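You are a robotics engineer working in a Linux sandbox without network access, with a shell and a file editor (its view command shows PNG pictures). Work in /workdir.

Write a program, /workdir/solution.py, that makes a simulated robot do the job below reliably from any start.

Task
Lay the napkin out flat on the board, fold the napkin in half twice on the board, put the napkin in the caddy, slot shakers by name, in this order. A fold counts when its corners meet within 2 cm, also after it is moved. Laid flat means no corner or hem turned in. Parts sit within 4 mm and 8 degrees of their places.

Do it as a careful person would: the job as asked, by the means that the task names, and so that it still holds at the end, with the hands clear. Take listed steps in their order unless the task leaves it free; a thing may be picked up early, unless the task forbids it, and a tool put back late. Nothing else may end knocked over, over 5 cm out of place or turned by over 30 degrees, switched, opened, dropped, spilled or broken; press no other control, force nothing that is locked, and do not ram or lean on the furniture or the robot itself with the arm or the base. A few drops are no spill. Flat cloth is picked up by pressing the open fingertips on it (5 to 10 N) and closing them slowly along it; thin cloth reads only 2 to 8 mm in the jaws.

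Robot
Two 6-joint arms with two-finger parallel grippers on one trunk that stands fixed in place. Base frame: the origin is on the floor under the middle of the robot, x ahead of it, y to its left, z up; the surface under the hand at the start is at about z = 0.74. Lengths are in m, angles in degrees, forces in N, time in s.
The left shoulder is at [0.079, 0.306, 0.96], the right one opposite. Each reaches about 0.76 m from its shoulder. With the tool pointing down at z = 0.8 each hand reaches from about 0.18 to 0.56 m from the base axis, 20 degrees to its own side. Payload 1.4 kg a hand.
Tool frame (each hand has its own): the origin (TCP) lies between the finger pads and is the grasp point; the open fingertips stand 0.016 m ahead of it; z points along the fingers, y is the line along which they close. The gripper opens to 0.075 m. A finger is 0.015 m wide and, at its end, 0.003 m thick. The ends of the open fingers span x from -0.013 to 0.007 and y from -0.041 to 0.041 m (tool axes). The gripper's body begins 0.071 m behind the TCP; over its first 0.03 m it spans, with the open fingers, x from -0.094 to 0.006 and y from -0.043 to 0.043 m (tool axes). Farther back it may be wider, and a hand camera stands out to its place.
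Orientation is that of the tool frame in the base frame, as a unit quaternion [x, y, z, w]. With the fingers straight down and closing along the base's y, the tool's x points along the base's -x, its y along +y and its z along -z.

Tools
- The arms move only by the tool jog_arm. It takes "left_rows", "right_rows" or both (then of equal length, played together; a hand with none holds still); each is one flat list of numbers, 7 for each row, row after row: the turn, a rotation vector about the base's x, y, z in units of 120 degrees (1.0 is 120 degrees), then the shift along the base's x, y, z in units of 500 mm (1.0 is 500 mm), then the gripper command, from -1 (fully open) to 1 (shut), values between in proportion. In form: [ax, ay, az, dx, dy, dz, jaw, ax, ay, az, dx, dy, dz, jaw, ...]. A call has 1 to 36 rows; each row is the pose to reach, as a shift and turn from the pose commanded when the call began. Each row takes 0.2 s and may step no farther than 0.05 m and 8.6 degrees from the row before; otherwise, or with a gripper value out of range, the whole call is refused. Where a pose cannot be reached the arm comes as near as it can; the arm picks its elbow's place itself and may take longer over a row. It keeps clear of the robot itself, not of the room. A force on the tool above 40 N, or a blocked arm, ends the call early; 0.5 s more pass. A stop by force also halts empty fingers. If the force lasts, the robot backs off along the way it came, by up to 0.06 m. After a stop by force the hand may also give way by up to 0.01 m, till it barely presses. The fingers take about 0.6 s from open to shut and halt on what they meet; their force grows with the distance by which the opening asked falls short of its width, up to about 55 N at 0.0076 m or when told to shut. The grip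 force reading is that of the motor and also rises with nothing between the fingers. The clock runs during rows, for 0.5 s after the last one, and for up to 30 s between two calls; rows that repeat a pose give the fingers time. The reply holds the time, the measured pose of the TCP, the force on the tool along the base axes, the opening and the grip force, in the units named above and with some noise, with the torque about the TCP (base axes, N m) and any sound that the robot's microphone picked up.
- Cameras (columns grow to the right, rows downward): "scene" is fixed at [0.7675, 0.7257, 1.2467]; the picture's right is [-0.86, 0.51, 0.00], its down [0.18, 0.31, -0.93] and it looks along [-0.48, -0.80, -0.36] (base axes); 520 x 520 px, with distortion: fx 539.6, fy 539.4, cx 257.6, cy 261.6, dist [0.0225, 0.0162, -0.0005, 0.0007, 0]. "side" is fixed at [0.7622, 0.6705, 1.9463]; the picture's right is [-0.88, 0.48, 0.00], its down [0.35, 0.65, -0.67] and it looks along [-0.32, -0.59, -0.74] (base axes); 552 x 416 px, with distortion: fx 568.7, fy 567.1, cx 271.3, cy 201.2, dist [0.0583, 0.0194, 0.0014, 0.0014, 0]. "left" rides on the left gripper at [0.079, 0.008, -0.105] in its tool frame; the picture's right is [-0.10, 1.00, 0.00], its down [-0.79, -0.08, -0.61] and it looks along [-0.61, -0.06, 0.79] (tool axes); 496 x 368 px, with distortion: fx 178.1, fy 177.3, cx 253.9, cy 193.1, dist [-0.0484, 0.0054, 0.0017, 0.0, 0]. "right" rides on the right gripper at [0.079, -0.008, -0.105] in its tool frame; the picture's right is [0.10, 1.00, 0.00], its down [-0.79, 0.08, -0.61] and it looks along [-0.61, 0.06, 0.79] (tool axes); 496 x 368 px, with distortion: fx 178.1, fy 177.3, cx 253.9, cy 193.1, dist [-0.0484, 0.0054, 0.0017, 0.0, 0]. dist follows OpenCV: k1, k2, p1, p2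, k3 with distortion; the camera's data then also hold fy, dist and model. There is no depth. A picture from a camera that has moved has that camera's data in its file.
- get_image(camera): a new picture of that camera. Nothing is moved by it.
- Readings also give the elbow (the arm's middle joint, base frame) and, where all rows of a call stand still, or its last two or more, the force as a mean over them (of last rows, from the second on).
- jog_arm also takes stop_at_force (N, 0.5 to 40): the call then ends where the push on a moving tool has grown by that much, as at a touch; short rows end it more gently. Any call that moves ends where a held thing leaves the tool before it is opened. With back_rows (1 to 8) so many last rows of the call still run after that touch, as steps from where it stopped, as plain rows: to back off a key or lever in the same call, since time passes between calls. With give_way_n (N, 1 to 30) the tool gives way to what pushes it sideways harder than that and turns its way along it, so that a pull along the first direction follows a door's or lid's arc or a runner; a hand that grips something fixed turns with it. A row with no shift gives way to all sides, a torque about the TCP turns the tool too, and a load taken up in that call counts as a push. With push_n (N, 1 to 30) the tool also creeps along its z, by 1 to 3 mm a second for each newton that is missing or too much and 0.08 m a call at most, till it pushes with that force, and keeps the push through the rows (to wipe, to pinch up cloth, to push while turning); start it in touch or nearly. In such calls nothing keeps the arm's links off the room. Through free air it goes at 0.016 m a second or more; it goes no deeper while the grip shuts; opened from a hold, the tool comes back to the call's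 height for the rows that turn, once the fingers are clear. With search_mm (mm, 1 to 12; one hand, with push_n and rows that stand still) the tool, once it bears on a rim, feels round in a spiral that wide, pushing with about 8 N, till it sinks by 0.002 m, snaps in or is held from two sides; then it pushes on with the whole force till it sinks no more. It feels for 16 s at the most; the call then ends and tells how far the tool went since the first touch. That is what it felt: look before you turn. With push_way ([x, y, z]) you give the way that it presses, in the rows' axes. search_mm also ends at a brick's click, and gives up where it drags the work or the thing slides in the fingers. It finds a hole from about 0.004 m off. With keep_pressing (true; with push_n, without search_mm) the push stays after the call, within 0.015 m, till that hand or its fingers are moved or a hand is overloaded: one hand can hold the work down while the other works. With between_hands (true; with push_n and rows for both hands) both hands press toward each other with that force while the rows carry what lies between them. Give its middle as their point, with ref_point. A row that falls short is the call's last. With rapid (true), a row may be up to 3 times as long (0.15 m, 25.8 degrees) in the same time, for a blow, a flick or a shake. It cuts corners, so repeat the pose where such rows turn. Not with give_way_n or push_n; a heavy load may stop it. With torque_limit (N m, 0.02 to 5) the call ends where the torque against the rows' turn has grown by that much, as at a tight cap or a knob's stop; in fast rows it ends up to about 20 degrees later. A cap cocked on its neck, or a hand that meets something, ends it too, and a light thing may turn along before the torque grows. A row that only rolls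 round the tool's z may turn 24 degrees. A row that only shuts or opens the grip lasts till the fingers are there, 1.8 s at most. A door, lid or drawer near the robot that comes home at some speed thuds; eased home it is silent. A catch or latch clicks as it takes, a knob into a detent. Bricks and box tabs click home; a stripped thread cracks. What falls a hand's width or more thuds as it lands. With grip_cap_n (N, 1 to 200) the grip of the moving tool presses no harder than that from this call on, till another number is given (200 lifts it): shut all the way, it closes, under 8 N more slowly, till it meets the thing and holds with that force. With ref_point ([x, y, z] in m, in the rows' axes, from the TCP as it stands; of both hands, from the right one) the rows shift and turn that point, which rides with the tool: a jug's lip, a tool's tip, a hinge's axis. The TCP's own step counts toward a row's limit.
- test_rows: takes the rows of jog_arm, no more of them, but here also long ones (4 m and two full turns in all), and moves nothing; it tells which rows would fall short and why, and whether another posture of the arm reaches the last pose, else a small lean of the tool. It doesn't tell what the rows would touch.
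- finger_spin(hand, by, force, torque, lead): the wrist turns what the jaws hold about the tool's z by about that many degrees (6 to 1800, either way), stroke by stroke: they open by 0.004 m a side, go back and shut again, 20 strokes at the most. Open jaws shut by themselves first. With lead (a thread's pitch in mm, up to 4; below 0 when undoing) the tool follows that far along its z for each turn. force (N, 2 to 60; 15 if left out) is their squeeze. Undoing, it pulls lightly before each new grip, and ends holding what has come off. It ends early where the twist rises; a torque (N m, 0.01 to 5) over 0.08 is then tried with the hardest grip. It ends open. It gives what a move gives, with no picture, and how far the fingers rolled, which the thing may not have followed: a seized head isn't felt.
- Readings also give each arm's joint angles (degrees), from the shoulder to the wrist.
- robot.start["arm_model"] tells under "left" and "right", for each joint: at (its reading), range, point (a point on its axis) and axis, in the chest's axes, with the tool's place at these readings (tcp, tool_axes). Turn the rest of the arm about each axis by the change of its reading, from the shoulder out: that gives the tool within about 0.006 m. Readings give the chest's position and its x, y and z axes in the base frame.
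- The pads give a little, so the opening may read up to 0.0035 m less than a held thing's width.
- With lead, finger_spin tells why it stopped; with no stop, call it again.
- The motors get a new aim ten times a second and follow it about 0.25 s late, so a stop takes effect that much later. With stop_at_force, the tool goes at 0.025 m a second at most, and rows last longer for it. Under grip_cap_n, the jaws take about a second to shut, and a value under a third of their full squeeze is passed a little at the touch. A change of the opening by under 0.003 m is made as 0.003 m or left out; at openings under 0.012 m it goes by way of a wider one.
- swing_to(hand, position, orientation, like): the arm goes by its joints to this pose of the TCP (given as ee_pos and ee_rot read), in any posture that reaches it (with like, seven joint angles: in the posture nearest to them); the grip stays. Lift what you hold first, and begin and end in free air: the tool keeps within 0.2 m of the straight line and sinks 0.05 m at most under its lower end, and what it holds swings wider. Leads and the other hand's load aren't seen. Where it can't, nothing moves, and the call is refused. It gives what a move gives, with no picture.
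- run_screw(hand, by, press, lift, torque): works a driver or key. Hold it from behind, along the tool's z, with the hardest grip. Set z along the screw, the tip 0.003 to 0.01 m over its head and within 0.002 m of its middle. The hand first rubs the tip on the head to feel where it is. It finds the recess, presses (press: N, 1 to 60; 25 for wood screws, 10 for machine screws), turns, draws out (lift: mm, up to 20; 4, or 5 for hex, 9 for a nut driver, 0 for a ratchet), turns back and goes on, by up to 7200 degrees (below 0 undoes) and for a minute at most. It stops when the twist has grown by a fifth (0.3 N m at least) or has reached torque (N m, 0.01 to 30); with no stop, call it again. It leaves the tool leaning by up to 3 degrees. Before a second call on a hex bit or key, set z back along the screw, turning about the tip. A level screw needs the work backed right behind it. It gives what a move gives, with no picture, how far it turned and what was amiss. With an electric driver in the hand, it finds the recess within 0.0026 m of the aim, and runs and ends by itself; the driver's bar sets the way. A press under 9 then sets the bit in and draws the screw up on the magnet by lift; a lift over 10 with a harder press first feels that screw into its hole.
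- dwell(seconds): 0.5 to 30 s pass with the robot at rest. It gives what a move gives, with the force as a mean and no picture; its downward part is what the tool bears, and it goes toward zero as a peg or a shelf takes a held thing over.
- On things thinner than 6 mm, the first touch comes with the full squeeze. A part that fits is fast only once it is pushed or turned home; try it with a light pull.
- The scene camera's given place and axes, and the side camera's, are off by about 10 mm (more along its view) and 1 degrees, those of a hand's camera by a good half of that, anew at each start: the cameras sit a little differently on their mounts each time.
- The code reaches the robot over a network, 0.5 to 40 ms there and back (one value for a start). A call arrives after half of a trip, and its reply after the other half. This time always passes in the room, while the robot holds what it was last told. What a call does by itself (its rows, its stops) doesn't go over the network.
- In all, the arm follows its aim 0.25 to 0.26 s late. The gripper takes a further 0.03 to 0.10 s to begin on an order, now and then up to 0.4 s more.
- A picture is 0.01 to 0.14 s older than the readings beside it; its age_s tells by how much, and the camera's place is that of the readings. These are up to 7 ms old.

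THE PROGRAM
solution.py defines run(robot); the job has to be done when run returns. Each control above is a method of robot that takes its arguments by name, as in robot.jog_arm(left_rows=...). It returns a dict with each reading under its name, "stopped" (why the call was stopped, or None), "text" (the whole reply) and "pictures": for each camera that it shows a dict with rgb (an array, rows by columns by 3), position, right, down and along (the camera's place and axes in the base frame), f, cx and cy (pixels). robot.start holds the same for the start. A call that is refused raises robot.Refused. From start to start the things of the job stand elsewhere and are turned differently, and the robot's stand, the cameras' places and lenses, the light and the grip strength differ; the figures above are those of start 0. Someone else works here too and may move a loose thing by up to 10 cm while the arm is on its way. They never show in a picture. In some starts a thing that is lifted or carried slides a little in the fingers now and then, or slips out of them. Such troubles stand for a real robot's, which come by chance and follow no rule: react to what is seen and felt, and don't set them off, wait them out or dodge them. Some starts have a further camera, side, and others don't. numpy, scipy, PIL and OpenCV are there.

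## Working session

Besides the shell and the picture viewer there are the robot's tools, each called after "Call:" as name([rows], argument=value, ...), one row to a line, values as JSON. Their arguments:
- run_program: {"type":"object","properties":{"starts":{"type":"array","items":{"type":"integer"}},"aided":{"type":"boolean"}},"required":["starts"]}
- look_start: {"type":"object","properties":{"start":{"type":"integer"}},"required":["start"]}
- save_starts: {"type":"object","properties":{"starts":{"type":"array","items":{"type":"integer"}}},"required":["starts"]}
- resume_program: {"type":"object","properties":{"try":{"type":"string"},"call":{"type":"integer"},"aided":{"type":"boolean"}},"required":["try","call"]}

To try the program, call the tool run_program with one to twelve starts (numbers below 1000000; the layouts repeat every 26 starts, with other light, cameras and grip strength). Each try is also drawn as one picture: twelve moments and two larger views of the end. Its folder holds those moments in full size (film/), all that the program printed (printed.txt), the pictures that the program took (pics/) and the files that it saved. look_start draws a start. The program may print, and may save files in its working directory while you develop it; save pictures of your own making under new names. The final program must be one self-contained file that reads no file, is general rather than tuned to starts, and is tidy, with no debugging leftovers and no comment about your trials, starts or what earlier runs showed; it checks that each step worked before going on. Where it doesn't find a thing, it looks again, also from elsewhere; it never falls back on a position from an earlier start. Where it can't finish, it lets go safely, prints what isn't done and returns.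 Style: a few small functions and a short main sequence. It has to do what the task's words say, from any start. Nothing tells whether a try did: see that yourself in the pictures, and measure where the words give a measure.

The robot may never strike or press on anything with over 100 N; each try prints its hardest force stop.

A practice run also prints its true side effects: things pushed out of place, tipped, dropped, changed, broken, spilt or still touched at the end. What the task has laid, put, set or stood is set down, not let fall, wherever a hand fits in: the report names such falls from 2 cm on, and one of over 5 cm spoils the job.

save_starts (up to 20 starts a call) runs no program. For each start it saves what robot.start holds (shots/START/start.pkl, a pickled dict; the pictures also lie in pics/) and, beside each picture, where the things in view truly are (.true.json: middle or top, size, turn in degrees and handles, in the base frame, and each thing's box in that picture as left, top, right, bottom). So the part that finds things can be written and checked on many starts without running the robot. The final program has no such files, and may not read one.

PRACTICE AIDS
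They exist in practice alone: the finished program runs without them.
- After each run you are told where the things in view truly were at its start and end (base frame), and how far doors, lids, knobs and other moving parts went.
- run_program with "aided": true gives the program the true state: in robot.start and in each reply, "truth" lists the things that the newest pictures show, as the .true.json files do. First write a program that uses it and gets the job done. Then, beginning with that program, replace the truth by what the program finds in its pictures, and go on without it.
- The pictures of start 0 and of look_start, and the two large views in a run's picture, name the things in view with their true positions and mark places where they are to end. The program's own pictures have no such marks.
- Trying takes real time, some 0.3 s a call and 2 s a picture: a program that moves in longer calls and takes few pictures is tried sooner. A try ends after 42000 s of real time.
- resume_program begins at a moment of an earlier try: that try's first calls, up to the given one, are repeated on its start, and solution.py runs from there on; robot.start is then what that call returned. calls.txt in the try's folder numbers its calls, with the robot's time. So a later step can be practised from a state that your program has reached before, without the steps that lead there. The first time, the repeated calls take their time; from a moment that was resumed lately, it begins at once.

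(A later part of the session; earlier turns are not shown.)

View /workdir/tmp/m.png

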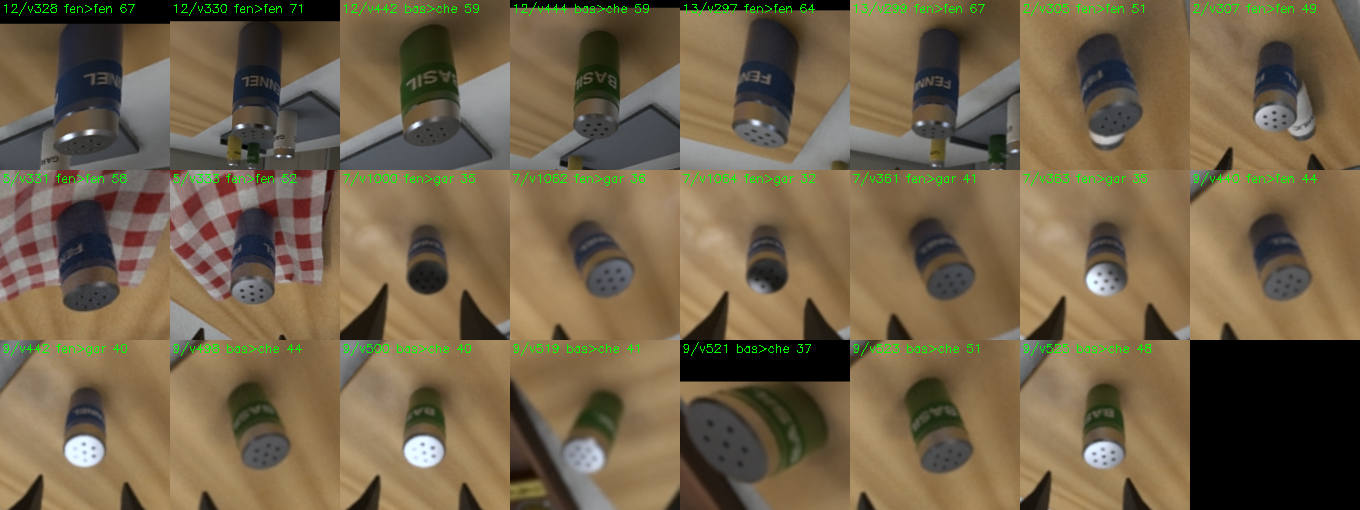

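```bash
cd /workdir && wc -l parts/*.py exp/base.py exp/wrap.py exp/r3.py exp/s1.py dev/debug.py && cat build.sh && cat parts/70_shaker_sight.py
```

```text
   146 parts/10_geometry.py
   213 parts/20_view.py
    96 parts/30_world.py
   253 parts/40_rig.py
   130 parts/50_napkin_sight.py
   165 parts/60_cloth.py
   291 parts/62_folds.py
   200 parts/70_shaker_sight.py
   267 parts/80_shakers.py
    26 exp/base.py
    94 exp/wrap.py
    48 exp/r3.py
    51 exp/s1.py
    59 dev/debug.py
  2039 total
#!/bin/bash
# usage: build.sh [experiment file]; without one, builds the plain program
cd /workdir
if [ -n "$1" ]; then cat parts/*.py dev/debug.py "$@" > solution.py; else cat parts/*.py > solution.py; fi
python3 -m py_compile solution.py && wc -l solution.py


# ---------------------------------------------------------------- seeing the shakers

SHAKER_RADIUS, SHAKER_HEIGHT = 0.018, 0.076
CAP_HEIGHTS = TABLE_Z + SHAKER_HEIGHT + np.array([0, 0.01, BOARD_SIZE[2]])      # on the table, the stand, the board
SLOT_FEET = np.array([[0.136, y, 0.006] for y in np.linspace(0.098, -0.098, 5)])    # in the caddy's frame
NAME_TONES = {"cheese": (0.1, 0.6), "chili": (0.45, 0.03), "basil": (-0.25, 0.25), "garlic": (0, 0), "fennel": (-0.17, -0.27)}
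NAMES = list(NAME_TONES)
Shaker = namedtuple("Shaker", "top axis names")    # the middle of its cap, the way from foot to cap, the names it may have


def name_misfits(view, points):
    """How far the colour at these points is from that of each name."""
    rgb, seen = view.colours(points)
    if seen.mean() < 0.5:
        return np.zeros(len(NAMES))
    return np.linalg.norm(np.array(list(NAME_TONES.values())) - np.median(tones(rgb[seen])[1:], axis=1), axis=1)


def body_misfits(view, top):
    """The same for the label of a standing shaker; a view from straight above counts for nothing."""
    eye = view.place - top
    points = [top + SHAKER_RADIUS * direction(heading_of(eye) + angle) - depth * UP
              for angle in range(-40, 41, 20) for depth in np.linspace(0.022, 0.048, 9)]
    return name_misfits(view, np.array(points)) * np.clip(np.linalg.norm(unit(eye)[:2]) - 0.2, 0, 0.3)


def names_for(views, top, names):
    """These names, the likeliest for a standing shaker first."""
    return sorted(names, key=dict(zip(NAMES, sum(body_misfits(view, top) for view in views))).get)


def edge_field(light, step):
    """The direction of edges, as complex numbers of the doubled angle and of a size up to one."""
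    slope = [ndimage.gaussian_filter(light, 0.0008 / step, order=order) / step for order in ((1, 0), (0, 1))]
    slope = slope[0] + 1j * slope[1]
    return slope ** 2 / (np.abs(slope) ** 2 + 30 ** 2)


def match_edges(field, pattern):
    pattern = pattern / np.abs(pattern).sum()
    return cv2.filter2D(field.real, -1, pattern.real) + cv2.filter2D(field.imag, -1, pattern.imag)


def cap_scores(view, grid, z):
    """How much each place looks like a cap: up to one for its seven holes, and up to one for its rim."""
    rgb, seen = grid.picture(view, z)
    light = np.log(rgb.mean(-1) + 8)
    spoke = Grid((0, 0), (0.04, 0.04), grid.step).xy @ [1, 1j]
    rim = match_edges(edge_field(light, grid.step), np.exp(2j * np.angle(spoke) - ((np.abs(spoke) - 0.0155) / 0.0014) ** 2))
    dots = ndimage.gaussian_filter(light, 0.0022 / grid.step) - ndimage.gaussian_filter(light, 0.0008 / grid.step)
    face, holes = np.abs(spoke) < 0.0125, 0
    for angle in range(0, 60, 6):
        places = np.r_[0, 0.0084 * np.exp(1j * np.radians(angle + np.arange(0, 360, 60)))]
        pattern = np.exp(-(np.abs(spoke[..., None] - places) / 0.0021) ** 2).sum(-1)
        pattern = face * (pattern - pattern[face].mean())
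        holes = np.maximum(holes, cv2.filter2D(dots, -1, pattern / np.linalg.norm(pattern)))
    return seen * (rim + holes / np.sqrt(cv2.filter2D(dots ** 2, -1, 1.0 * face) + 1e-3))


def cap_near(view, top, least=0.85):
    """The cap that a view shows close to this point, taken to be at the point's height."""
    grid = Grid(top, (0.1, 0.1), 0.0005)
    score = cap_scores(view, grid, top[2]) * (np.linalg.norm(grid.xy - top[:2], axis=-1) < 0.025)
    return at_height(grid.peak(score), top[2]) if score.max() > least else None


def caps_around(views, middle):
    """The rough places of all caps that these views show around a point."""
    grid, z, tops = Grid(middle, (0.6, 0.5), 0.001), CAP_HEIGHTS[1], []
    score = np.max([cap_scores(view, grid, z) for view in views], axis=0)
    while score.max() > 1.05:
        tops.append(at_height(grid.peak(score), z))
        score[np.linalg.norm(grid.xy - tops[-1][:2], axis=-1) < 0.03] = 0
    return tops


def cap_by_parallax(views, near):
    """The exact place of a cap from two views: its height is the one at which both agree."""
    tops = [cap_near(view, near) for view in views]
    if any(top is None for top in tops):
        return None
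    first, second = (top + np.outer(CAP_HEIGHTS - top[2], (top - view.place) / (top - view.place)[2])
                     for top, view in zip(tops, views))
    apart = np.linalg.norm(first - second, axis=1)
    return cap_near(views[1], second[apart.argmin()]) if apart.min() < 0.006 else None


def likeness(rgb, name):
    """How well each colour fits the body of this shaker, up to one: that may be deeper than its label's, and white is bright."""
    value, *tone = tones(rgb)
    tone, own = np.dstack(tone), np.array(NAME_TONES[name])
    depth = np.clip(tone @ own / (own @ own + 1e-9), 0.9, 2.5)[..., None]
    fit = np.exp(-((tone - depth * own) ** 2).sum(-1) / 0.14 ** 2)
    return fit if own.any() else fit * np.minimum(value / np.percentile(value + 1, 80), 1) ** 2


def lying_scores(view, points, name):
    """How much each of these points, 2 mm apart, looks like the middle of this shaker lying along the first axis."""
    def mean(image, size, offset):
        return np.roll(ndimage.uniform_filter(image, size), np.negative(offset), (0, 1))

    rgb, seen = view.colours(points)
    light, alike = np.log(rgb + 8), likeness(rgb, name) * seen
    along, across = ((ndimage.gaussian_filter(light, (0.7, 0.7, 0), order=order) ** 2).mean(-1) for order in ((1, 0, 0), (0, 1, 0)))
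    edges = (across - along) / (across + along + 0.025 ** 2) * ndimage.binary_erosion(seen, iterations=3)
    sides, ends = ndimage.maximum_filter(edges, (1, 3)), ndimage.maximum_filter(-edges, (5, 1))
    metal = np.exp(-np.sum(np.square(tones(rgb)[1:]), axis=0) / 0.3 ** 2) * np.minimum(np.sqrt(across) / 0.1, 1) * (1 - 0.8 * alike)
    terms = [mean(alike, (27, 13), (-4, 0))] + [mean(sides, (33, 1), (0, k)) for k in (-10, 10)] + \
            [mean(ends, (1, 11), (k, 0)) for k in (-20, 20)] + [mean(metal, (5, 19), (16, 0))]
    return np.prod(np.maximum(terms, 1e-3) ** np.array([2, 1, 1, 0.5, 0.5, 1])[:, None, None], axis=0) ** (1 / 6)


def best_lying(views, middle, reach, name, step, avoided=()):
    """The shaker of this name as these views show it lying near a point, away from the avoided ones; or None."""
    grid, best, found = Grid((0, 0), (2 * reach + 0.1,) * 2, 0.002), 0.55, None
    for heading in np.arange(0, 360, step):
        points = apply(pose(middle, yawed(heading)), np.dstack([grid.xy, np.zeros(grid.shape)]))
        score = np.max([lying_scores(view, points, name) for view in views], axis=0) * (np.linalg.norm(grid.xy, axis=-1) < reach)
        for point in avoided:
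            score[np.linalg.norm((points - point)[..., :2], axis=-1) < 0.08] = 0
        if score.max() > best:
            best, axis = score.max(), direction(heading)
            found = Shaker(points[np.unravel_index(score.argmax(), grid.shape)] + SHAKER_HEIGHT / 2 * axis, axis, [name])
    log("  lying", name, "%.2f" % best, found and (mm(middle_of(found)), round(heading_of(found.axis))))
    return found


def middle_of(shaker):
    return shaker.top - SHAKER_HEIGHT / 2 * shaker.axis


def is_on_board(rig, shaker):
    return all_on_board(rig, [at_height(middle_of(shaker), BOARD_Z)], -0.01)


def see_lying(rig, shaker):
    """A lying shaker as a close look from above shows it."""
    middle = at_height(middle_of(shaker), (BOARD_Z if is_on_board(rig, shaker) else TABLE_Z + 0.005) + SHAKER_RADIUS)
    hand = rig.nearer(middle)
    rig.openings[hand] = 0.0
    return best_lying([rig.look_at(hand, middle, 0.91, rig.bearing(hand, middle))], middle, 0.07, shaker.names[0], 6)


def slot_top(rig, foot):
    return apply(rig.world.frame("caddy"), foot + SHAKER_HEIGHT * UP)


def look_at_slots(rig):
    middle = apply(rig.world.frame("caddy"), SLOT_FEET[2] + 0.04 * UP)
    hand = rig.nearer(middle)
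    rig.openings[hand] = 0.0
    return [rig.look_at(hand, middle + y * LEFT, 0.94, rig.bearing(hand, middle) / 2) for y in (0.04, -0.04)]


def read_labels(rig):
    """The foot of each name's slot, in the caddy's frame."""
    views, label = look_at_slots(rig), np.array([[x, y, 0.024] for x in (-0.042, -0.037, -0.032) for y in np.linspace(-0.018, 0.018, 13)])
    misfits = np.array([sum(name_misfits(view, apply(rig.world.frame("caddy"), foot + label)) for view in views) for foot in SLOT_FEET])
    if not misfits.any(1).all():
        raise Unfinished("the labels of the slots cannot be read")
    return {NAMES[name]: SLOT_FEET[slot] for slot, name in zip(*linear_sum_assignment(misfits))}


def unslotted(rig, slots):
    """The names whose shakers are not seen standing in their slots."""
    views = look_at_slots(rig)

    def is_slotted(name, top):
        caps = [cap_near(view, top, 1.0) for view in views]
        return any(cap is not None and np.linalg.norm(cap - top) < 0.008 for cap in caps) and names_for(views, top, NAMES)[0] == name
    return [name for name, foot in slots.items() if not is_slotted(name, slot_top(rig, foot))]


def search_views(rig, first):
    """Pairs of views of one part of the table after another, beginning with these."""
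    board, caddy = board_top(rig)[:3, 3], rig.world.frame("caddy")[:3, 3]
    away = unit((board - caddy) * LEFT)
    for middle in (*first, board + 0.32 * away, board, board + 0.5 * away, caddy, caddy - 0.25 * away):
        hand = rig.nearer(middle)
        rig.openings[hand] = 0.0
        points = [at_height([np.clip(middle[0], 0.36, 0.52) + x, middle[1]], 0.8) for x in (-0.13, 0.1)]
        yield middle, [rig.look_at(hand, point, 0.98, rig.bearing(hand, point) / 2) for point in points]


def find_shakers(rig, slots, waiting, first):
    """Shakers that are yet to be slotted: those on the board first, then the nearest."""
    for middle, views in search_views(rig, first):
        tops = caps_around(views, middle)
        filled = [slot_top(rig, foot) for name, foot in slots.items() if name not in waiting]
        found = [Shaker(top, UP, names_for(views, top, waiting)) for top in tops
                 if all(np.linalg.norm(top - done) > 0.025 for done in filled)]
        if len(found) < len(waiting):
            standing = [shaker.names[0] for shaker in found]
            found += filter(None, [best_lying(views, at_height(middle, BOARD_Z + 0.006), 0.26, name, 20, tops)
                                   for name in waiting if name not in standing])
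        if found:
            return sorted(found, key=lambda shaker: (not is_on_board(rig, shaker), rig.distance(rig.nearer(middle), shaker.top)))
    return []
```

```bash
cd /workdir && cat parts/80_shakers.py && cat exp/s1.py exp/r3.py
```

```text
# ---------------------------------------------------------------- handling the shakers

GRIP_DEPTH = 0.012                                 # how far below its top a shaker is held
CARRY_Z = 0.9
# Where a shaker is tried in its slot, ahead of the hand and to its left, till it sinks in.
TRIALS = np.array([[1, 0, 0], [5, 0, 0], [-3, 0, 0], [1, 3.5, 0], [1, -3.5, 0]]) / 1000


def grip_poses(rig, hand, top, tilt, offsets):
    """Those poses for holding a standing shaker that the hand can take; `offsets` turn it from facing straight out."""
    poses = (tool_pose(top - GRIP_DEPTH * UP, rig.bearing(hand, top) + offset, tilt, held=np.zeros(3)) for offset in offsets)
    return [T for T in poses if all(rig.reaches(hand, shifted(T, z * UP)) for z in (0.04, 0)) and rig.allows(hand, T)]


def least_tilt(rig, hand, tops, most=54):
    """The least tilt with which the hand can hold a shaker at all these places; close to its base it leans inward."""
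    distances = [rig.distance(hand, top) for top in tops]
    if min(distances) < 0.215:
        tilts, offsets = range(0, -31, -6), (0, 105, -105)
    else:
        tilts, offsets = range(3 * max(int((max(distances) - 0.52) / 0.012), 0), most + 1, 3), (0,)
    return next((tilt for tilt in tilts if all(grip_poses(rig, hand, top, tilt, offsets) for top in tops)), None)


def roomiest_grip(rig, hand, top, tilt, neighbours):
    """The pose for holding a shaker that keeps the fingers off its neighbours, or None."""
    def room(T):
        fingers = apply(T, [[-0.004, -0.032, 0], [-0.004, 0.032, 0]])
        return min([0.036] + [np.linalg.norm((finger - beside)[:2]) for finger in fingers for beside in neighbours])
    return max(grip_poses(rig, hand, top, tilt, sorted(range(-105, 106, 15), key=abs)), key=room, default=None)


def holds_shaker(rig, hand):
    return 0.03 < rig.gap(hand) < 0.04


def clamp(rig, hand):
    """Shuts the hand; returns whether it holds a shaker, and takes it away again if not."""
    rig.grip({hand: 0.0}, grip_cap_n=PAR["grip"])
    rig.grip({hand: 0.0}, rows=3)
    if not holds_shaker(rig, hand):
        release(rig, hand, 0.058)
    return holds_shaker(rig, hand)


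def release(rig, hand, opening=0.044):
    rig.loads.pop(hand, None)
    rig.grip({hand: opening})
    rig.grip({hand: opening}, rows=2)
    rig.rise([hand], CLEAR_Z, 0.08)


def note_load(rig, hand, shaker):
    """Notes where the held shaker is in the hand; the jaws have centred it between them."""
    top = apply(np.linalg.inv(rig.tool(hand)), shaker.top) * [1, 0, 1]
    axis = unit(shaker.axis @ rig.tool(hand)[:3, :3] * [1, 0, 1])
    ring = [SHAKER_RADIUS * (np.cos(a) * LEFT + np.sin(a) * np.cross(axis, LEFT)) for a in np.arange(8) * np.pi / 4]
    rig.loads[hand] = np.r_[top - SHAKER_HEIGHT * axis + ring, top + ring]


def take_standing(rig, hand, shaker, target):
    """Looks closely at a standing shaker and grips it; returns it with its name, or None if it is not in the hand."""
    above = shifted(target, 0.055 * UP)
    aside = 0.08 * above[:3, 1] * np.sign(above[:3, 1] @ (AHEAD / 2 - shaker.top))
    rig.openings[hand] = 0.058
    rig.travel({hand: shifted(above, aside + 0.02 * UP)})
    views = [rig.look(hand)]
    rig.go({hand: above})
    views.append(rig.look(hand))
    top = cap_by_parallax(views, shaker.top)
    if top is None:
        return None
    names = names_for(views, top, shaker.names)[:1]
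    top += (rig.tool(hand) - views[1].tool)[:3, 3]
    target = shifted(target, top - shaker.top)
    if rig.go({hand: shifted(target, 0.035 * UP)}, 0.1) or rig.go({hand: target}, 0.08):
        return None
    rig.settle({hand: target}, 0.001)
    shaker = Shaker(top, UP, names)
    if not clamp(rig, hand):
        return None
    note_load(rig, hand, shaker)
    return shaker


def take_lying(rig, hand, shaker, target):
    """Lets the open fingers down on both sides of a lying shaker and shuts them; returns whether it is in the hand."""
    above = {hand: shifted(target, 0.04 * UP)}
    rig.openings[hand] = 0.06
    if rig.travel(above):
        return False
    rig.settle(above, 0.002)
    rig.grip({hand: 0.06}, rows=16, **pressing(3)); probe_shaker(rig, hand, "down")
    if not clamp(rig, hand):
        return False
    note_load(rig, hand, shaker); probe_shaker(rig, hand, "clamped")
    return True


def held_foot(rig, hand, tool):
    return apply(tool, rig.loads[hand][:8].mean(0))


def carry(rig, hand, target, height):
    """Carries the held shaker to this pose but for a little height; returns whether it got there."""
    if not holds_shaker(rig, hand) or rig.rise([hand], CARRY_Z):
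        return False
    return not (rig.travel({hand: shifted(target, (height + 0.02) * UP)}, CARRY_Z) or
                rig.go({hand: shifted(target, height * UP)}, 0.08)) and holds_shaker(rig, hand)


def set_down(rig, hand, target):
    """Puts the held shaker on the board; returns whether it stayed in the hand so far."""
    for _ in range(3):
        if carry(rig, hand, target, 0.01):
            break
    held = holds_shaker(rig, hand); probe_shaker(rig, hand, "over")
    if held:
        rig.grip({hand: 0.0}, rows=8, **pressing(3))
    release(rig, hand); probe_shaker(rig, hand, "set")
    return held


def centre_over(rig, hand, foot):
    """Steers the held shaker over this point of the caddy by sight, only ever downward; returns whether nothing stopped it."""
    for step, height in enumerate((0.04, 0.034, 0.031, 0.031, 0.031, 0.031)):
        seen = held_foot(rig, hand, rig.look(hand).tool)
        miss = apply(rig.world.frame("caddy"), foot + height * UP) - seen; aligned(rig, hand, miss)
        if step >= 2 and np.linalg.norm(miss[:2]) < 0.0011:
            break
        gain = 0.9 if np.linalg.norm(miss[:2]) > 0.004 else 0.65
        if rig.go({hand: [shifted(rig.tool(hand), np.r_[gain * miss[:2], 0.8 * min(miss[2], 0)])] * 3}, 0.05):
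            return False
    return True


def insert(rig, hand, target, foot):
    """Brings the held shaker over its slot and lets it sink in; returns whether it is seated."""
    def height():
        return held_foot(rig, hand, rig.tool(hand))[2] - TABLE_Z - foot[2]

    if not carry(rig, hand, target, 0.05):
        return False
    for trial in TRIALS @ yawed(heading_of(-target[:3, 0])).T:
        if not centre_over(rig, hand, foot + trial):
            break
        rig.grip({hand: 0.0}, rows=13, **pressing(4)); pressed(rig, hand, height())
        if 0.005 < height() < 0.019:
            rig.grip({hand: 0.0}, rows=8, **pressing(5)); pressed(rig, hand, height())
        if height() < 0.016:
            return holds_shaker(rig, hand)
        rig.go({hand: shifted(rig.tool(hand), 0.022 * UP)}, 0.08)
    return False


def relay_top(rig):
    """The place on the board where one hand leaves a shaker for the other."""
    return onto_board(rig, (0.38, 0), 0.06) + SHAKER_HEIGHT * UP


def plan_grip(rig, top, goal, neighbours):
    """The hand, tilt and pose for taking a standing shaker to its slot, or else to the board."""
    most = 27 if neighbours else 54
    plans = [(hand, place, most) for place, nearest in ((goal, goal), (relay_top(rig), top))
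             for hand in sorted(HANDS, key=lambda hand: rig.distance(hand, nearest))]
    for hand, place, most in plans + [(rig.nearer(top), relay_top(rig), 54)]:
        tilt = least_tilt(rig, hand, [top, place], most)
        target = None if tilt is None else roomiest_grip(rig, hand, top, tilt, neighbours)
        if target is not None and rig.have_room(rig.ways({hand: target})):
            return hand, tilt, target
        if target is not None: log("  no room", hand, tilt)
    return None, None, None


def move_standing(rig, shaker, neighbours, slots):
    """Takes a standing shaker to its slot, or to the board if no hand reaches both; returns it as it is left."""
    hand, tilt, grip = plan_grip(rig, shaker.top, slot_top(rig, slots[shaker.names[0]]), neighbours)
    shaker = hand and take_standing(rig, hand, shaker, grip); taken(rig, hand, tilt, shaker and shaker.names[0])
    if not shaker:
        return None
    foot, grip = slots[shaker.names[0]], rig.tool(hand)
    goal = slot_top(rig, foot)
    target = roomiest_grip(rig, hand, goal, tilt, [goal + 0.049 * LEFT, goal - 0.049 * LEFT])
    if target is not None and insert(rig, hand, target, foot):
        release(rig, hand)
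        return shaker._replace(top=slot_top(rig, foot))
    target = roomiest_grip(rig, hand, relay_top(rig), tilt, neighbours)
    if target is not None:
        shaker, grip = shaker._replace(top=relay_top(rig)), target
    return shaker if set_down(rig, hand, grip) else None


def uprighting(rig, shaker):
    """The hand that can stand up a shaker lying on the board, with its poses for gripping it and for setting it down."""
    held = at_height(shaker.top - 0.018 * shaker.axis, BOARD_Z)
    grip = tool_pose(held + SHAKER_RADIUS * UP, heading_of(shaker.axis), -35, held=np.zeros(3))
    low_parts = [held - 0.03 * shaker.axis, held, held + 0.1 * shaker.axis]
    if all_on_board(rig, low_parts, 0.015) and low_parts[2][0] > 0.26:
        for hand in sorted(HANDS, key=lambda hand: rig.distance(hand, held)):
            if all(rig.reaches(hand, shifted(grip, z * UP)) for z in (0, 0.05)):
                target = roomiest_grip(rig, hand, relay_top(rig) - 0.006 * UP, 55, [])
                if target is not None:
                    return hand, grip, target
    return None


def lay_ready(rig, shaker):
    """Takes a lying shaker to the board and lays it so that a hand can stand it up; returns it as it is left."""
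    middle = middle_of(shaker)
    hand = rig.nearer(middle)
    bearing = rig.bearing(hand, middle)
    grip = rig.eased(hand, tool_pose(middle, bearing + wrap(heading_of(shaker.axis) - bearing, 180), held=np.zeros(3)))
    for y in (0, -0.06, 0.06):
        place = onto_board(rig, onto_board(rig, (0.37, 0), 0.08) + y * LEFT, 0.08) + SHAKER_RADIUS * UP
        for heading in range(-165, 181, 15):
            laid = shaker._replace(top=place + SHAKER_HEIGHT / 2 * direction(heading), axis=direction(heading))
            target = pose(place, yawed(heading - heading_of(shaker.axis))) @ shifted(grip, -middle)
            if abs(wrap(heading_of(-target[:3, 0]) - rig.bearing(hand, place))) < 105 and all(
                    uprighting(rig, laid._replace(axis=direction(heading + play))) for play in (-10, 10)):
                target = rig.eased(hand, target); log("lay", hand, y, heading, round(np.degrees(np.arccos(-target[2, 2]))))
                return laid if take_lying(rig, hand, shaker, grip) and set_down(rig, hand, target) else None
    return None


def move_lying(rig, shaker):
    """Stands a lying shaker up, or lays it ready for that; returns it as it is left."""
    shaker = see_lying(rig, shaker)
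    plan = shaker and uprighting(rig, shaker)
    if not plan:
        return shaker and lay_ready(rig, shaker)
    hand, grip, target = plan; log("upright", hand)
    stood = take_lying(rig, hand, shaker, grip) and set_down(rig, hand, target)
    return Shaker(relay_top(rig), UP, shaker.names) if stood else None


def bring_home(rig, shaker, neighbours, slots):
    """Moves a shaker on till it is in its slot; returns its name, or None if it went astray."""
    for _ in range(6):
        shaker = move_standing(rig, shaker, neighbours, slots) if shaker.axis[2] else move_lying(rig, shaker)
        if not shaker:
            break
        if np.linalg.norm(shaker.top - slot_top(rig, slots[shaker.names[0]])) < 0.01:
            return shaker.names[0]
        neighbours = []
    return None


def slot_shakers(rig):
    slots, waiting, astray = read_labels(rig), list(NAMES), []
    for _ in range(7):
        found, astray = find_shakers(rig, slots, waiting, astray), []; log("found", [(mm(s.top), s.axis[2]) for s in found])
        for k, shaker in enumerate(found):
            shaker = shaker._replace(names=[name for name in shaker.names if name in waiting])
            name = shaker.names and bring_home(rig, shaker, [beside.top for beside in found[k + 1:]], slots)
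            waiting = [other for other in waiting if other != name]
            if not name:
                astray = [at_height(min(map(rig.tip, HANDS), key=UP.dot), BOARD_Z)]; log("astray", mm(astray[0]))
                if all_on_board(rig, astray, -0.02):
                    break
        if not found or not waiting:
            waiting = unslotted(rig, slots); log("unslotted", waiting)
            if not found or not waiting:
                break
    if waiting:
        raise Unfinished("not in their slots: " + ", ".join(waiting))
fold_experiment = experiment
LYING = [False]
def probe_shaker(rig, hand, tag):
    if HELD[0] and SPY[0].truth and LYING[0]:
        snap2("q" + tag, hand); t = [t for t in SPY[0].truth if t["name"].startswith(HELD[0])]
        if t: log("  " + tag, HELD[0], mm(apply(np.linalg.inv(rig.tool(hand)), truth(t[0]["name"]))), "z", t[0]["centre"][2], "tilt", t[0].get("tilt"), "tip", mm(rig.tip(hand)), "gap", rig.gap(hand), rig.reading[hand + "_contact_force"])
_best_lying = best_lying
def best_lying(views, middle, reach, name, step, avoided=()):
    found = _best_lying(views, middle, reach, name, step, avoided)
    t = [t for t in SPY[0].truth if t["name"].startswith(name)]
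    if t and t[0].get("tilt", 0) > 60:
        c = truth(t[0]["name"]); log("  truly", mm(c), t[0]["yaw"] + 90, t[0]["tilt"])
        if (found is None or np.linalg.norm((middle_of(found) - c)[:2]) > 0.03) and np.linalg.norm((c - middle)[:2]) < reach and all(np.linalg.norm((c - p)[:2]) > 0.08 for p in avoided):
            log("  LYING MISSED"); axis = direction(t[0]["yaw"] + 90); found = Shaker(c + 0.038 * axis, axis, [name])
    return found
_move_lying, _move_standing = move_lying, move_standing
def move_lying(rig, shaker):
    HELD[0] = shaker.names[0]; LYING[0] = True; return _move_lying(rig, shaker)
def move_standing(*a):
    LYING[0] = False; return _move_standing(*a)
DROPS = {}
_carry = carry
def carry(rig, hand, target, height):
    drop = DROPS.get(HELD[0])
    if drop and not LYING[0] and holds_shaker(rig, hand) and (drop[0] != "board" or all_on_board(rig, [at_height(rig.tip(hand), BOARD_Z)], 0)):
        del DROPS[HELD[0]]; T = rig.tool(hand); step = np.zeros(3)
        if drop[0] == "table":
            rig.rise([hand], 0.92); step = board_top(rig)[:3, 3] + drop[1] - T[:3, 3]; step[2] = -0.01; rig.go({hand: shifted(T, step + 0.09 * UP)})
        rig.go({hand: shifted(T, step + 0.025 * UP)}, 0.08)
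        rig.go({hand: pose(T[:3, 3] + step + 0.012 * UP, turn(np.radians(32) * unit(np.cross(direction(drop[2]), UP))) @ T[:3, :3])})
        rig.grip({hand: 0.07}, rows=1); rig.grip({hand: 0.07}, rows=4); rig.rise([hand], CLEAR_Z); log("DROPPED", HELD[0], drop); return False
    return _carry(rig, hand, target, height)
def dump(rig):
    n = see_napkin(rig); goal = apply(compartment(rig), [-0.02, 0, 0])
    hand = min(HANDS, key=lambda hand: max(rig.distance(hand, n.middle), rig.distance(hand, goal)))
    for k in range(3):
        p = at_height(n.middle + [0.02 * k, 0, 0], BOARD_Z + 0.01); pinches = {hand: Pinch(p - 0.034 * LEFT, p + 0.034 * LEFT, 0)}
        pick_up(rig, pinches, 0.05)
        if rig.gap(hand) > 0.0006: break
        let_go(rig, pinches)
    rig.go({hand: [tool_pose(at_height(p, z), 0) for p, z in ((p, 0.99), (goal - [0.03, 0.03, 0], 0.99), (goal - [0.03, 0.03, 0], 0.9), (goal, 0.79))]}, 0.15)
    rig.grip({hand: 0.05}, rows=4); rig.rise([hand], CLEAR_Z + 0.03); rig.busy.clear(); snap2("dumped")
SHAKES = {1: {}, 21: {}, 12: {}, 5: {}, 15: {}, 14: {},
          13: dict(garlic=("table", [-0.02, 0.5, 0], 30)), 7: dict(garlic=("stand", 0, 0), chili=("board", 0, 40)), 2: dict(cheese=("stand", 0, -60), garlic=("board", 0, -30)),
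          10: dict(garlic=("table", [0.14, 0.28, 0], 20), fennel=("board", 0, 0)), 9: dict(basil=("stand", 0, 60), fennel=("stand", 0, -20)), 23: dict(garlic=("table", [0.05, 0.5, 0], -50), basil=("stand", 0, 0))}
def experiment(robot):
    if START < 3172: return fold_experiment(robot)
    DROPS.update(SHAKES[START % 26]); PAR["grip"] = 45 if START % 2 else 30; CAP[0] = 620; WALL[0] = time.time() + 80 * 60; log("V", DROPS, PAR["grip"], time.strftime("%H:%M:%S"))
    rig = Rig(robot); survey(rig); RIG[:] = [rig]
    dump(rig); TAG[0] = "shakers"; log("clock", time.strftime("%H:%M:%S"))
    stage(rig, "shakers", slot_shakers); log("clock", time.strftime("%H:%M:%S"))
def swivel(rig, pad, angle):
    legs = int(abs(angle) / 32) + 1
    shares = np.linspace(0, 1, 4 * legs + 1)
    goal = np.maximum(onto_board(rig, pad.middle, 0.122), [0.33, -9, 0])
    path = [pad.middle + min(4 * share, 1) * (goal - pad.middle) for share in shares]
    hand = rig.nearer(goal)
    headings = rig.bearing(hand, goal) + angle * (shares - 0.5)
    tilt = next((tilt for tilt in range(0, 36, 4) if all(
        rig.reaches(hand, tool_pose(point + 0.01 * UP, heading, tilt)) for point, heading in zip(path, headings))), 36)
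    log("swivel", hand, round(angle), "tilt", tilt)
    rig.openings[hand] = 0.06
    above = {hand: tool_pose(path[0] + 0.02 * UP, headings[0], tilt)}
    if not rig.travel(above):
        rig.settle(above, 0.002)
        for k in range(0, 4 * legs, 4):
            level(rig, [hand], 3 if k else 10)
            R, tip = rig.tool(hand)[:3, :3], rig.tip(hand)
            turns = [yawed(heading - headings[k]) @ R for heading in headings[k + 1:k + 5]]
            rig.go({hand: [pose(at_height(point, tip[2]) - R @ TIP, R) for point, R in zip(path[k + 1:], turns)]}, 0.06, **pressing(7))
    rig.rise([hand], BOARD_Z + 0.04, 0.08)
def side_carry(rig, n):
    inside = compartment(rig); centre = inside[:3, 3]
    out = direction(n.yaw - 90); corner = n.side_middle(2); pinch = hem_pinch(corner, out, 0.04, 0, 0.002)
    hand = min(HANDS, key=lambda hand: max(rig.distance(hand, corner), rig.distance(hand, centre - 0.08 * LEFT)))
    if pick_up(rig, {hand: pinch}, 0.022):
        probe("heldC"); tip = rig.tip(hand); h = 0.795
        way = -inside[:3, 1]; end = centre + 0.06 * way; H = heading_of(way) + 90
        P = [(tip, h, pinch.heading), (centre - 0.2 * way if tip[1] > centre[1] + 0.22 else tip, 0.805, H), (centre - 0.05 * way, 0.805, H), (end - 0.04 * way, 0.79, H), (end, 0.762, H)]
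        rig.go({hand: [tool_pose(at_height(p, z), heading) for p, z, heading in P]}, 0.07); probe("carried")
    let_go(rig, {hand: pinch})
    see_napkin_at_caddy(rig); result(rig, "caddy")
VARIANTS = {0: dict(span=0.138, brush=0.03), 1: dict(span=0.128, brush=0.03), 2: dict(span=0.138, brush=0, carry="side"), 3: dict(span=0.148, brush=0.03), 4: dict(span=0.128, brush=0, carry="side"),
            6: dict(span=0.138, brush=0.03), 7: dict(span=0.148, brush=0, carry="side"), 9: dict(span=0.138, brush=0), 12: dict(span=0.128, brush=0.03), 13: dict(span=0.138, brush=0.03, carry="side"),
            14: dict(span=0.138, brush=0.03), 19: dict(span=0.148, brush=0.03)}
def experiment(robot):
    V = VARIANTS[START % 26]; log("V", V); PAR.update(V); CAP[0] = 330; WALL[0] = time.time() + 80 * 60; log("clock", time.strftime("%H:%M:%S"))
    rig = Rig(robot); survey(rig); RIG[:] = [rig]
    n = lay_flat(rig); log("FLAT"); CAP[0] = SPY[0].t + 130
    while not first_fold(rig, push_away(rig, n), 0.027): n = lay_flat(rig)
    TAG[0] = "strip"; n = see_napkin(rig); result(rig, "strip"); CAP[0] = SPY[0].t + 130
    n = fold_again(rig, n); log("clock", time.strftime("%H:%M:%S"))
    if spread(truth("napkin", "own_corners")) > 80: return
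    CAP[0] = SPY[0].t + 90; TAG[0] = "carry"
    if V.get("carry") == "side":
        swivel(rig, n, 180 if START % 2 else -180); TAG[0] = "swivelled"; n = see_napkin(rig); result(rig, "swivelled"); side_carry(rig, n)
    else:
        draw_into_caddy(rig, n); n = see_napkin_at_caddy(rig); result(rig, "caddy"); log("inside", in_compartment(rig, n.outline, -0.003))
    log("in caddy", mm(apply(np.linalg.inv(compartment(rig)), truth_now(rig))), "clock", time.strftime("%H:%M:%S"))
```

```bash
cd /workdir && cat parts/40_rig.py && cat tmp/ed.py
```

```text
# ---------------------------------------------------------------- moving and looking

MOST_ROWS = 36


def twist_between(A, B):
    return np.r_[B[:3, 3] - A[:3, 3], rotvec_of(B[:3, :3] @ A[:3, :3].T)]


def rows_of(steps):
    """Each hand's steps of (shift and turn, opening) in the units of the robot's rows."""
    return {hand + "_rows": [float(value) for twist, opening in hand_steps for value in
                             (*np.degrees(twist[3:]) / 120, *twist[:3] / 0.5, 1 - 2 * min(opening / FULL_OPENING, 1))]
            for hand, hand_steps in steps.items()}


def other(hand):
    return HANDS[hand == "left"]


def side_of(hand):
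    return 1 if hand == "left" else -1


class Rig:
    """The robot, commanded and read in true poses."""

    def __init__(self, robot):
        self.robot, self.reading = robot, robot.start
        self.world = World(robot.start)
        self.openings = {hand: robot.start[hand + "_finger_gap"] for hand in HANDS}
        self.loads = {}                             # points round what a hand holds, in its tool axes
        self.aims = {}                              # the pose, as read, that each hand was last sent to
        self.busy = set()                           # hands that hold cloth
        self.whites = {name: white_of(View(picture)) for name, picture in robot.start["pictures"].items()}

    def joints(self, hand):
        return np.radians(self.reading[hand + "_joint angles"])[Arm.JOINTS]

    def read_pose(self, hand):
        return pose(self.reading[hand + "_ee_pos"], Rotation.from_quat(self.reading[hand + "_ee_rot"]).as_matrix())

    def tool(self, hand):
        return self.world.correction(hand, self.joints(hand)) @ self.read_pose(hand)

    def tip(self, hand):
        return apply(self.tool(hand), TIP)

    def gap(self, hand):
        return self.reading[hand + "_finger_gap"]

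    def bearing(self, hand, point):
        return heading_of(np.subtract(point[:2], self.world.arms[hand].base[:2]))

    def distance(self, hand, point):
        return np.linalg.norm(np.subtract(point[:2], self.world.arms[hand].base[:2]))

    def as_read(self, hand, target):
        """The reading that belongs to a true pose."""
        return np.linalg.inv(self.world.correction(hand, self.world.arms[hand].solve(target)[0])) @ target

    def reaches(self, hand, target):
        return self.world.arms[hand].solve(self.as_read(hand, target), 0.06)[1] < 0.001

    def eased(self, hand, target):
        """The pose, leaned about the fingertips by as little as brings it within reach and clear of the arm's base."""
        tip = apply(target, TIP)
        outward = direction(self.bearing(hand, tip))
        axis, crowding = np.cross(outward, UP), min((0.21 - self.distance(hand, tip)) / 0.05, 1)
        if crowding > 0 and tip[2] < 0.92:
            return leaned(target, -axis * max(np.radians(24) * crowding + np.arcsin(target[:3, 2] @ outward), 0))
        poses = (leaned(target, axis * lean) for lean in np.radians(np.arange(0, 85, 3)))
        return next((T for T in poses if self.reaches(hand, T)), target)

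    def allows(self, hand, target):
        """Whether the hand can take this pose without leaning."""
        return self.reaches(hand, target) and np.allclose(self.eased(hand, target), target)

    def jog(self, steps, **options):
        """Plays rows of (shift and turn, opening) for each hand; returns why they ended early, if they did."""
        self.openings.update({hand: hand_steps[-1][1] for hand, hand_steps in steps.items()})
        self.reading = self.robot.jog_arm(**rows_of(steps), **options)
        return self.reading["stopped"]

    def outset(self, hand, taut):
        """The pose from which a move is reckoned: it makes up for what the last one fell short by, but not along taut cloth."""
        T = self.read_pose(hand)
        return T if taut is None else shifted(T, taut * (taut @ (self.aims[hand] - T)[:3, 3]))

    def route(self, paths, speed, taut):
        """Each hand's poses, as read, at the outset and after each row of the way through its path."""
        paths = {hand: [self.outset(hand, taut)] +
                 [self.as_read(hand, self.eased(hand, T)) for T in np.reshape(path, (-1, 4, 4))] for hand, path in paths.items()}
        poses = {hand: path[:1] for hand, path in paths.items()}
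        for k in range(1, len(next(iter(paths.values())))):
            legs = {hand: path[k - 1:k + 1] for hand, path in paths.items()}
            count = max(max(np.linalg.norm(twist_between(A, B)[:3]) / (0.2 * speed),
                            np.linalg.norm(twist_between(A, B)[3:]) / 0.135) for A, B in legs.values())
            for hand, (A, B) in legs.items():
                poses[hand] += [nudged(A, share * twist_between(A, B)) for share in np.linspace(0, 1, int(count) + 2)[1:]]
        return poses

    def steps_along(self, route):
        return {hand: [(twist_between(poses[0], T), self.openings[hand]) for T in poses[1:]] for hand, poses in route.items()}

    def go(self, paths, speed=0.2, taut=None, **options):
        """Moves the hands together through their poses; returns why the move was stopped, if it was."""
        route = self.route(paths, speed, taut)
        for first in range(0, len(next(iter(route.values()))) - 1, MOST_ROWS):
            part = {hand: poses[first:first + MOST_ROWS + 1] for hand, poses in route.items()}
            self.aims.update({hand: poses[-1] for hand, poses in part.items()})
            if self.jog(self.steps_along(part), **options):
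                return self.reading["stopped"]
            if "out of reach" in self.reading["text"] and any(
                    np.linalg.norm((self.read_pose(hand) - poses[-1])[:3, 3]) > 0.02 for hand, poses in part.items()):
                return "out of reach"
        return None

    def have_room(self, paths, taut=None):
        """Whether the arms can follow these paths without meeting the robot or each other."""
        route = self.route(paths, 0.2, taut)
        kept = np.unique(np.linspace(0, len(next(iter(route.values()))) - 1, MOST_ROWS + 1).round().astype(int))
        route = {hand: [poses[k] for k in kept] for hand, poses in route.items()}
        return "would meet" not in self.robot.test_rows(**rows_of(self.steps_along(route)))["text"]

    def settle(self, targets, tolerance=0.0015, tries=3):
        """Takes out what the joints' friction leaves of a move."""
        for _ in range(tries):
            off = {hand: T for hand, T in targets.items() if np.linalg.norm((self.tool(hand) - T)[:3, 3]) > tolerance}
            if not off or self.go(off):
                break

    def grip(self, openings, rows=1, wait=0, **options):
        """Changes the openings evenly over so many rows, with the hands at rest."""
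        steps = {hand: [(np.zeros(6), value) for value in
                        np.r_[[self.openings[hand]] * wait, np.linspace(self.openings[hand], opening, rows + 1)[1:]]]
                 for hand, opening in openings.items()}
        return self.jog(steps, **options)

    def rise(self, hands, height, speed=0.15):
        """Lifts the fingertips of these hands straight up to this height."""
        low = {hand: height - self.tip(hand)[2] for hand in hands if self.tip(hand)[2] < height - 0.005}
        return low and self.go({hand: shifted(self.tool(hand), step * UP) for hand, step in low.items()}, speed)

    def rest_pose(self, hand):
        heading = 45 * side_of(hand)
        return tool_pose(at_height(self.world.arms[hand].base + 0.3 * direction(heading), 0.97), heading)

    def ways(self, targets, height=CLEAR_Z):
        """Paths to these poses above all that stands on the table; a free hand without one makes way."""
        paths = {}
        for hand in HANDS:
            if hand not in self.busy:
                T = targets.get(hand, self.rest_pose(hand))
                above = self.eased(hand, shifted(T, max(height - apply(T, TIP)[2], 0) * UP))
                paths[hand] = [self.halfway(hand, above), above, T]
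        return paths

    def travel(self, targets, height=CLEAR_Z):
        self.rise([hand for hand in HANDS if hand not in self.busy], height)
        return self.go(self.ways(targets, height))

    def halfway(self, hand, target):
        """The pose halfway to the target, with the wrist turned the way that its joints allow."""
        arm = self.world.arms[hand]
        R = arm.chain((self.joints(hand) + arm.solve(target)[0]) / 2)[0][:3, :3]
        return pose((self.tip(hand) + apply(target, TIP)) / 2 - R @ TIP, R)

    def nearer(self, point):
        return min(HANDS, key=lambda hand: self.distance(hand, point))

    def view_of(self, name, picture):
        view = View(picture)
        view.rgb /= self.whites[name]
        return view

    def picture(self, hand, margin):
        """A picture from a hand's camera, posed as far as the arm's errors are known."""
        view = self.view_of(hand, self.robot.get_image(camera=hand)["pictures"][hand])
        view.given_pose, view.tool_in_camera = view.pose, np.linalg.inv(view.pose) @ self.read_pose(hand)
        view.pose = view.pose @ self.world.mount(hand)
        view.hide_gripper(self.read_pose(hand), self.gap(hand), margin)
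        if hand in self.loads:
            view.hide(apply(self.read_pose(hand), self.loads[hand]), 8)
        view.pose = self.world.correction(hand, self.joints(hand)) @ view.pose
        return view

    def look(self, hand, rough=False):
        """A picture from a hand's camera, with its true pose."""
        view = self.picture(hand, 10 if rough else 3)
        view.edge_counts = self.world.register(hand, view, self.joints(hand), rough)
        view.tool = view.pose @ np.linalg.inv(self.world.mount(hand)) @ view.tool_in_camera
        return view

    def viewing_pose(self, hand, point, height, heading):
        """A pose from which the hand's camera sees the point well clear of the fingers."""
        for tilt in range(0, 50, 5):
            for z in (height, height - 0.03):
                T = tool_pose(at_height(point, z), heading, tilt, held=np.zeros(3))
                ray, camera = T[:3, :3] @ unit([-0.25, 0, 0.97]), apply(T, CAMERA_PLACE)
                T = shifted(T, point - camera - ray * (point[2] - camera[2]) / ray[2])
                T = shifted(T, max(PLATFORM_EDGE[0] + 0.02 - apply(T, CAMERA_PLACE)[0], 0) * AHEAD)
                if self.reaches(hand, T):
                    return T
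        return T

    def look_at(self, hand, point, height, heading, rough=False):
        self.travel({hand: self.viewing_pose(hand, point, height, heading)})
        return self.look(hand, rough)


def board_top(rig):
    return shifted(rig.world.frame("board"), BOARD_SIZE[2] * UP)


def compartment(rig):
    return rig.world.frame("caddy") @ pose(COMPARTMENT_MIDDLE)


def place_roughly(rig, views):
    """Finds the board under the napkin and the caddy beside it; returns whether both were found."""
    napkin = find_checks(views)
    board = None if napkin is None else find_rectangle(views, is_board, BOARD_SIZE, napkin, 0.15)
    caddy = None if board is None else find_rectangle(views, is_caddy, CADDY_SIZE, board, 0.55)
    if caddy is not None:
        rig.world.reset("board", board)
        rig.world.reset("caddy", caddy)
    return caddy is not None


def survey(rig):
    """Finds board and caddy, and calibrates both arms on them."""
    views = [rig.view_of(name, picture) for name, picture in rig.robot.start["pictures"].items()]
    for aim in ((0.42, 0.2), (0.42, -0.2), (0.42, 0.45), (0.42, -0.5), None):
        if place_roughly(rig, views):
            break
        if aim is None:
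            raise Unfinished("board and caddy are not to be seen")
        hand = rig.nearer(aim)
        rig.travel({hand: rig.viewing_pose(hand, at_height(aim, BOARD_Z), 1.0, 0)})
        views.append(rig.picture(hand, 10))
    first = rig.nearer(board_top(rig)[:3, 3])
    for hand in (first, other(first)):
        middle = board_top(rig)[:3, 3]
        bearing = rig.bearing(hand, middle)
        rig.travel({hand: rig.viewing_pose(hand, middle, 1.0, 0.7 * bearing)})
        if hand == first:
            place_roughly(rig, [rig.picture(hand, 10)] + views[:1])
        seen = [rig.look(hand, rough=True), rig.look_at(hand, middle, 0.93, bearing / 2 - 35, rough=True)]
        rig.world.register_fingers(hand, seen[0], np.max([view.rgb.max(2) for view in seen], axis=0))
        rig.look_at(hand, middle, 0.95, bearing / 2 + 35)
def sub(f,a,b):
    f='/workdir/'+f; s=open(f).read(); assert s.count(a)==1,(f,a,s.count(a)); open(f,'w').write(s.replace(a,b))
def cut(f,a,b,new):
    f='/workdir/'+f; s=open(f).read(); i=s.index(a); j=s.index(b,i) if b else len(s); open(f,'w').write(s[:i]+new+s[j:])
```

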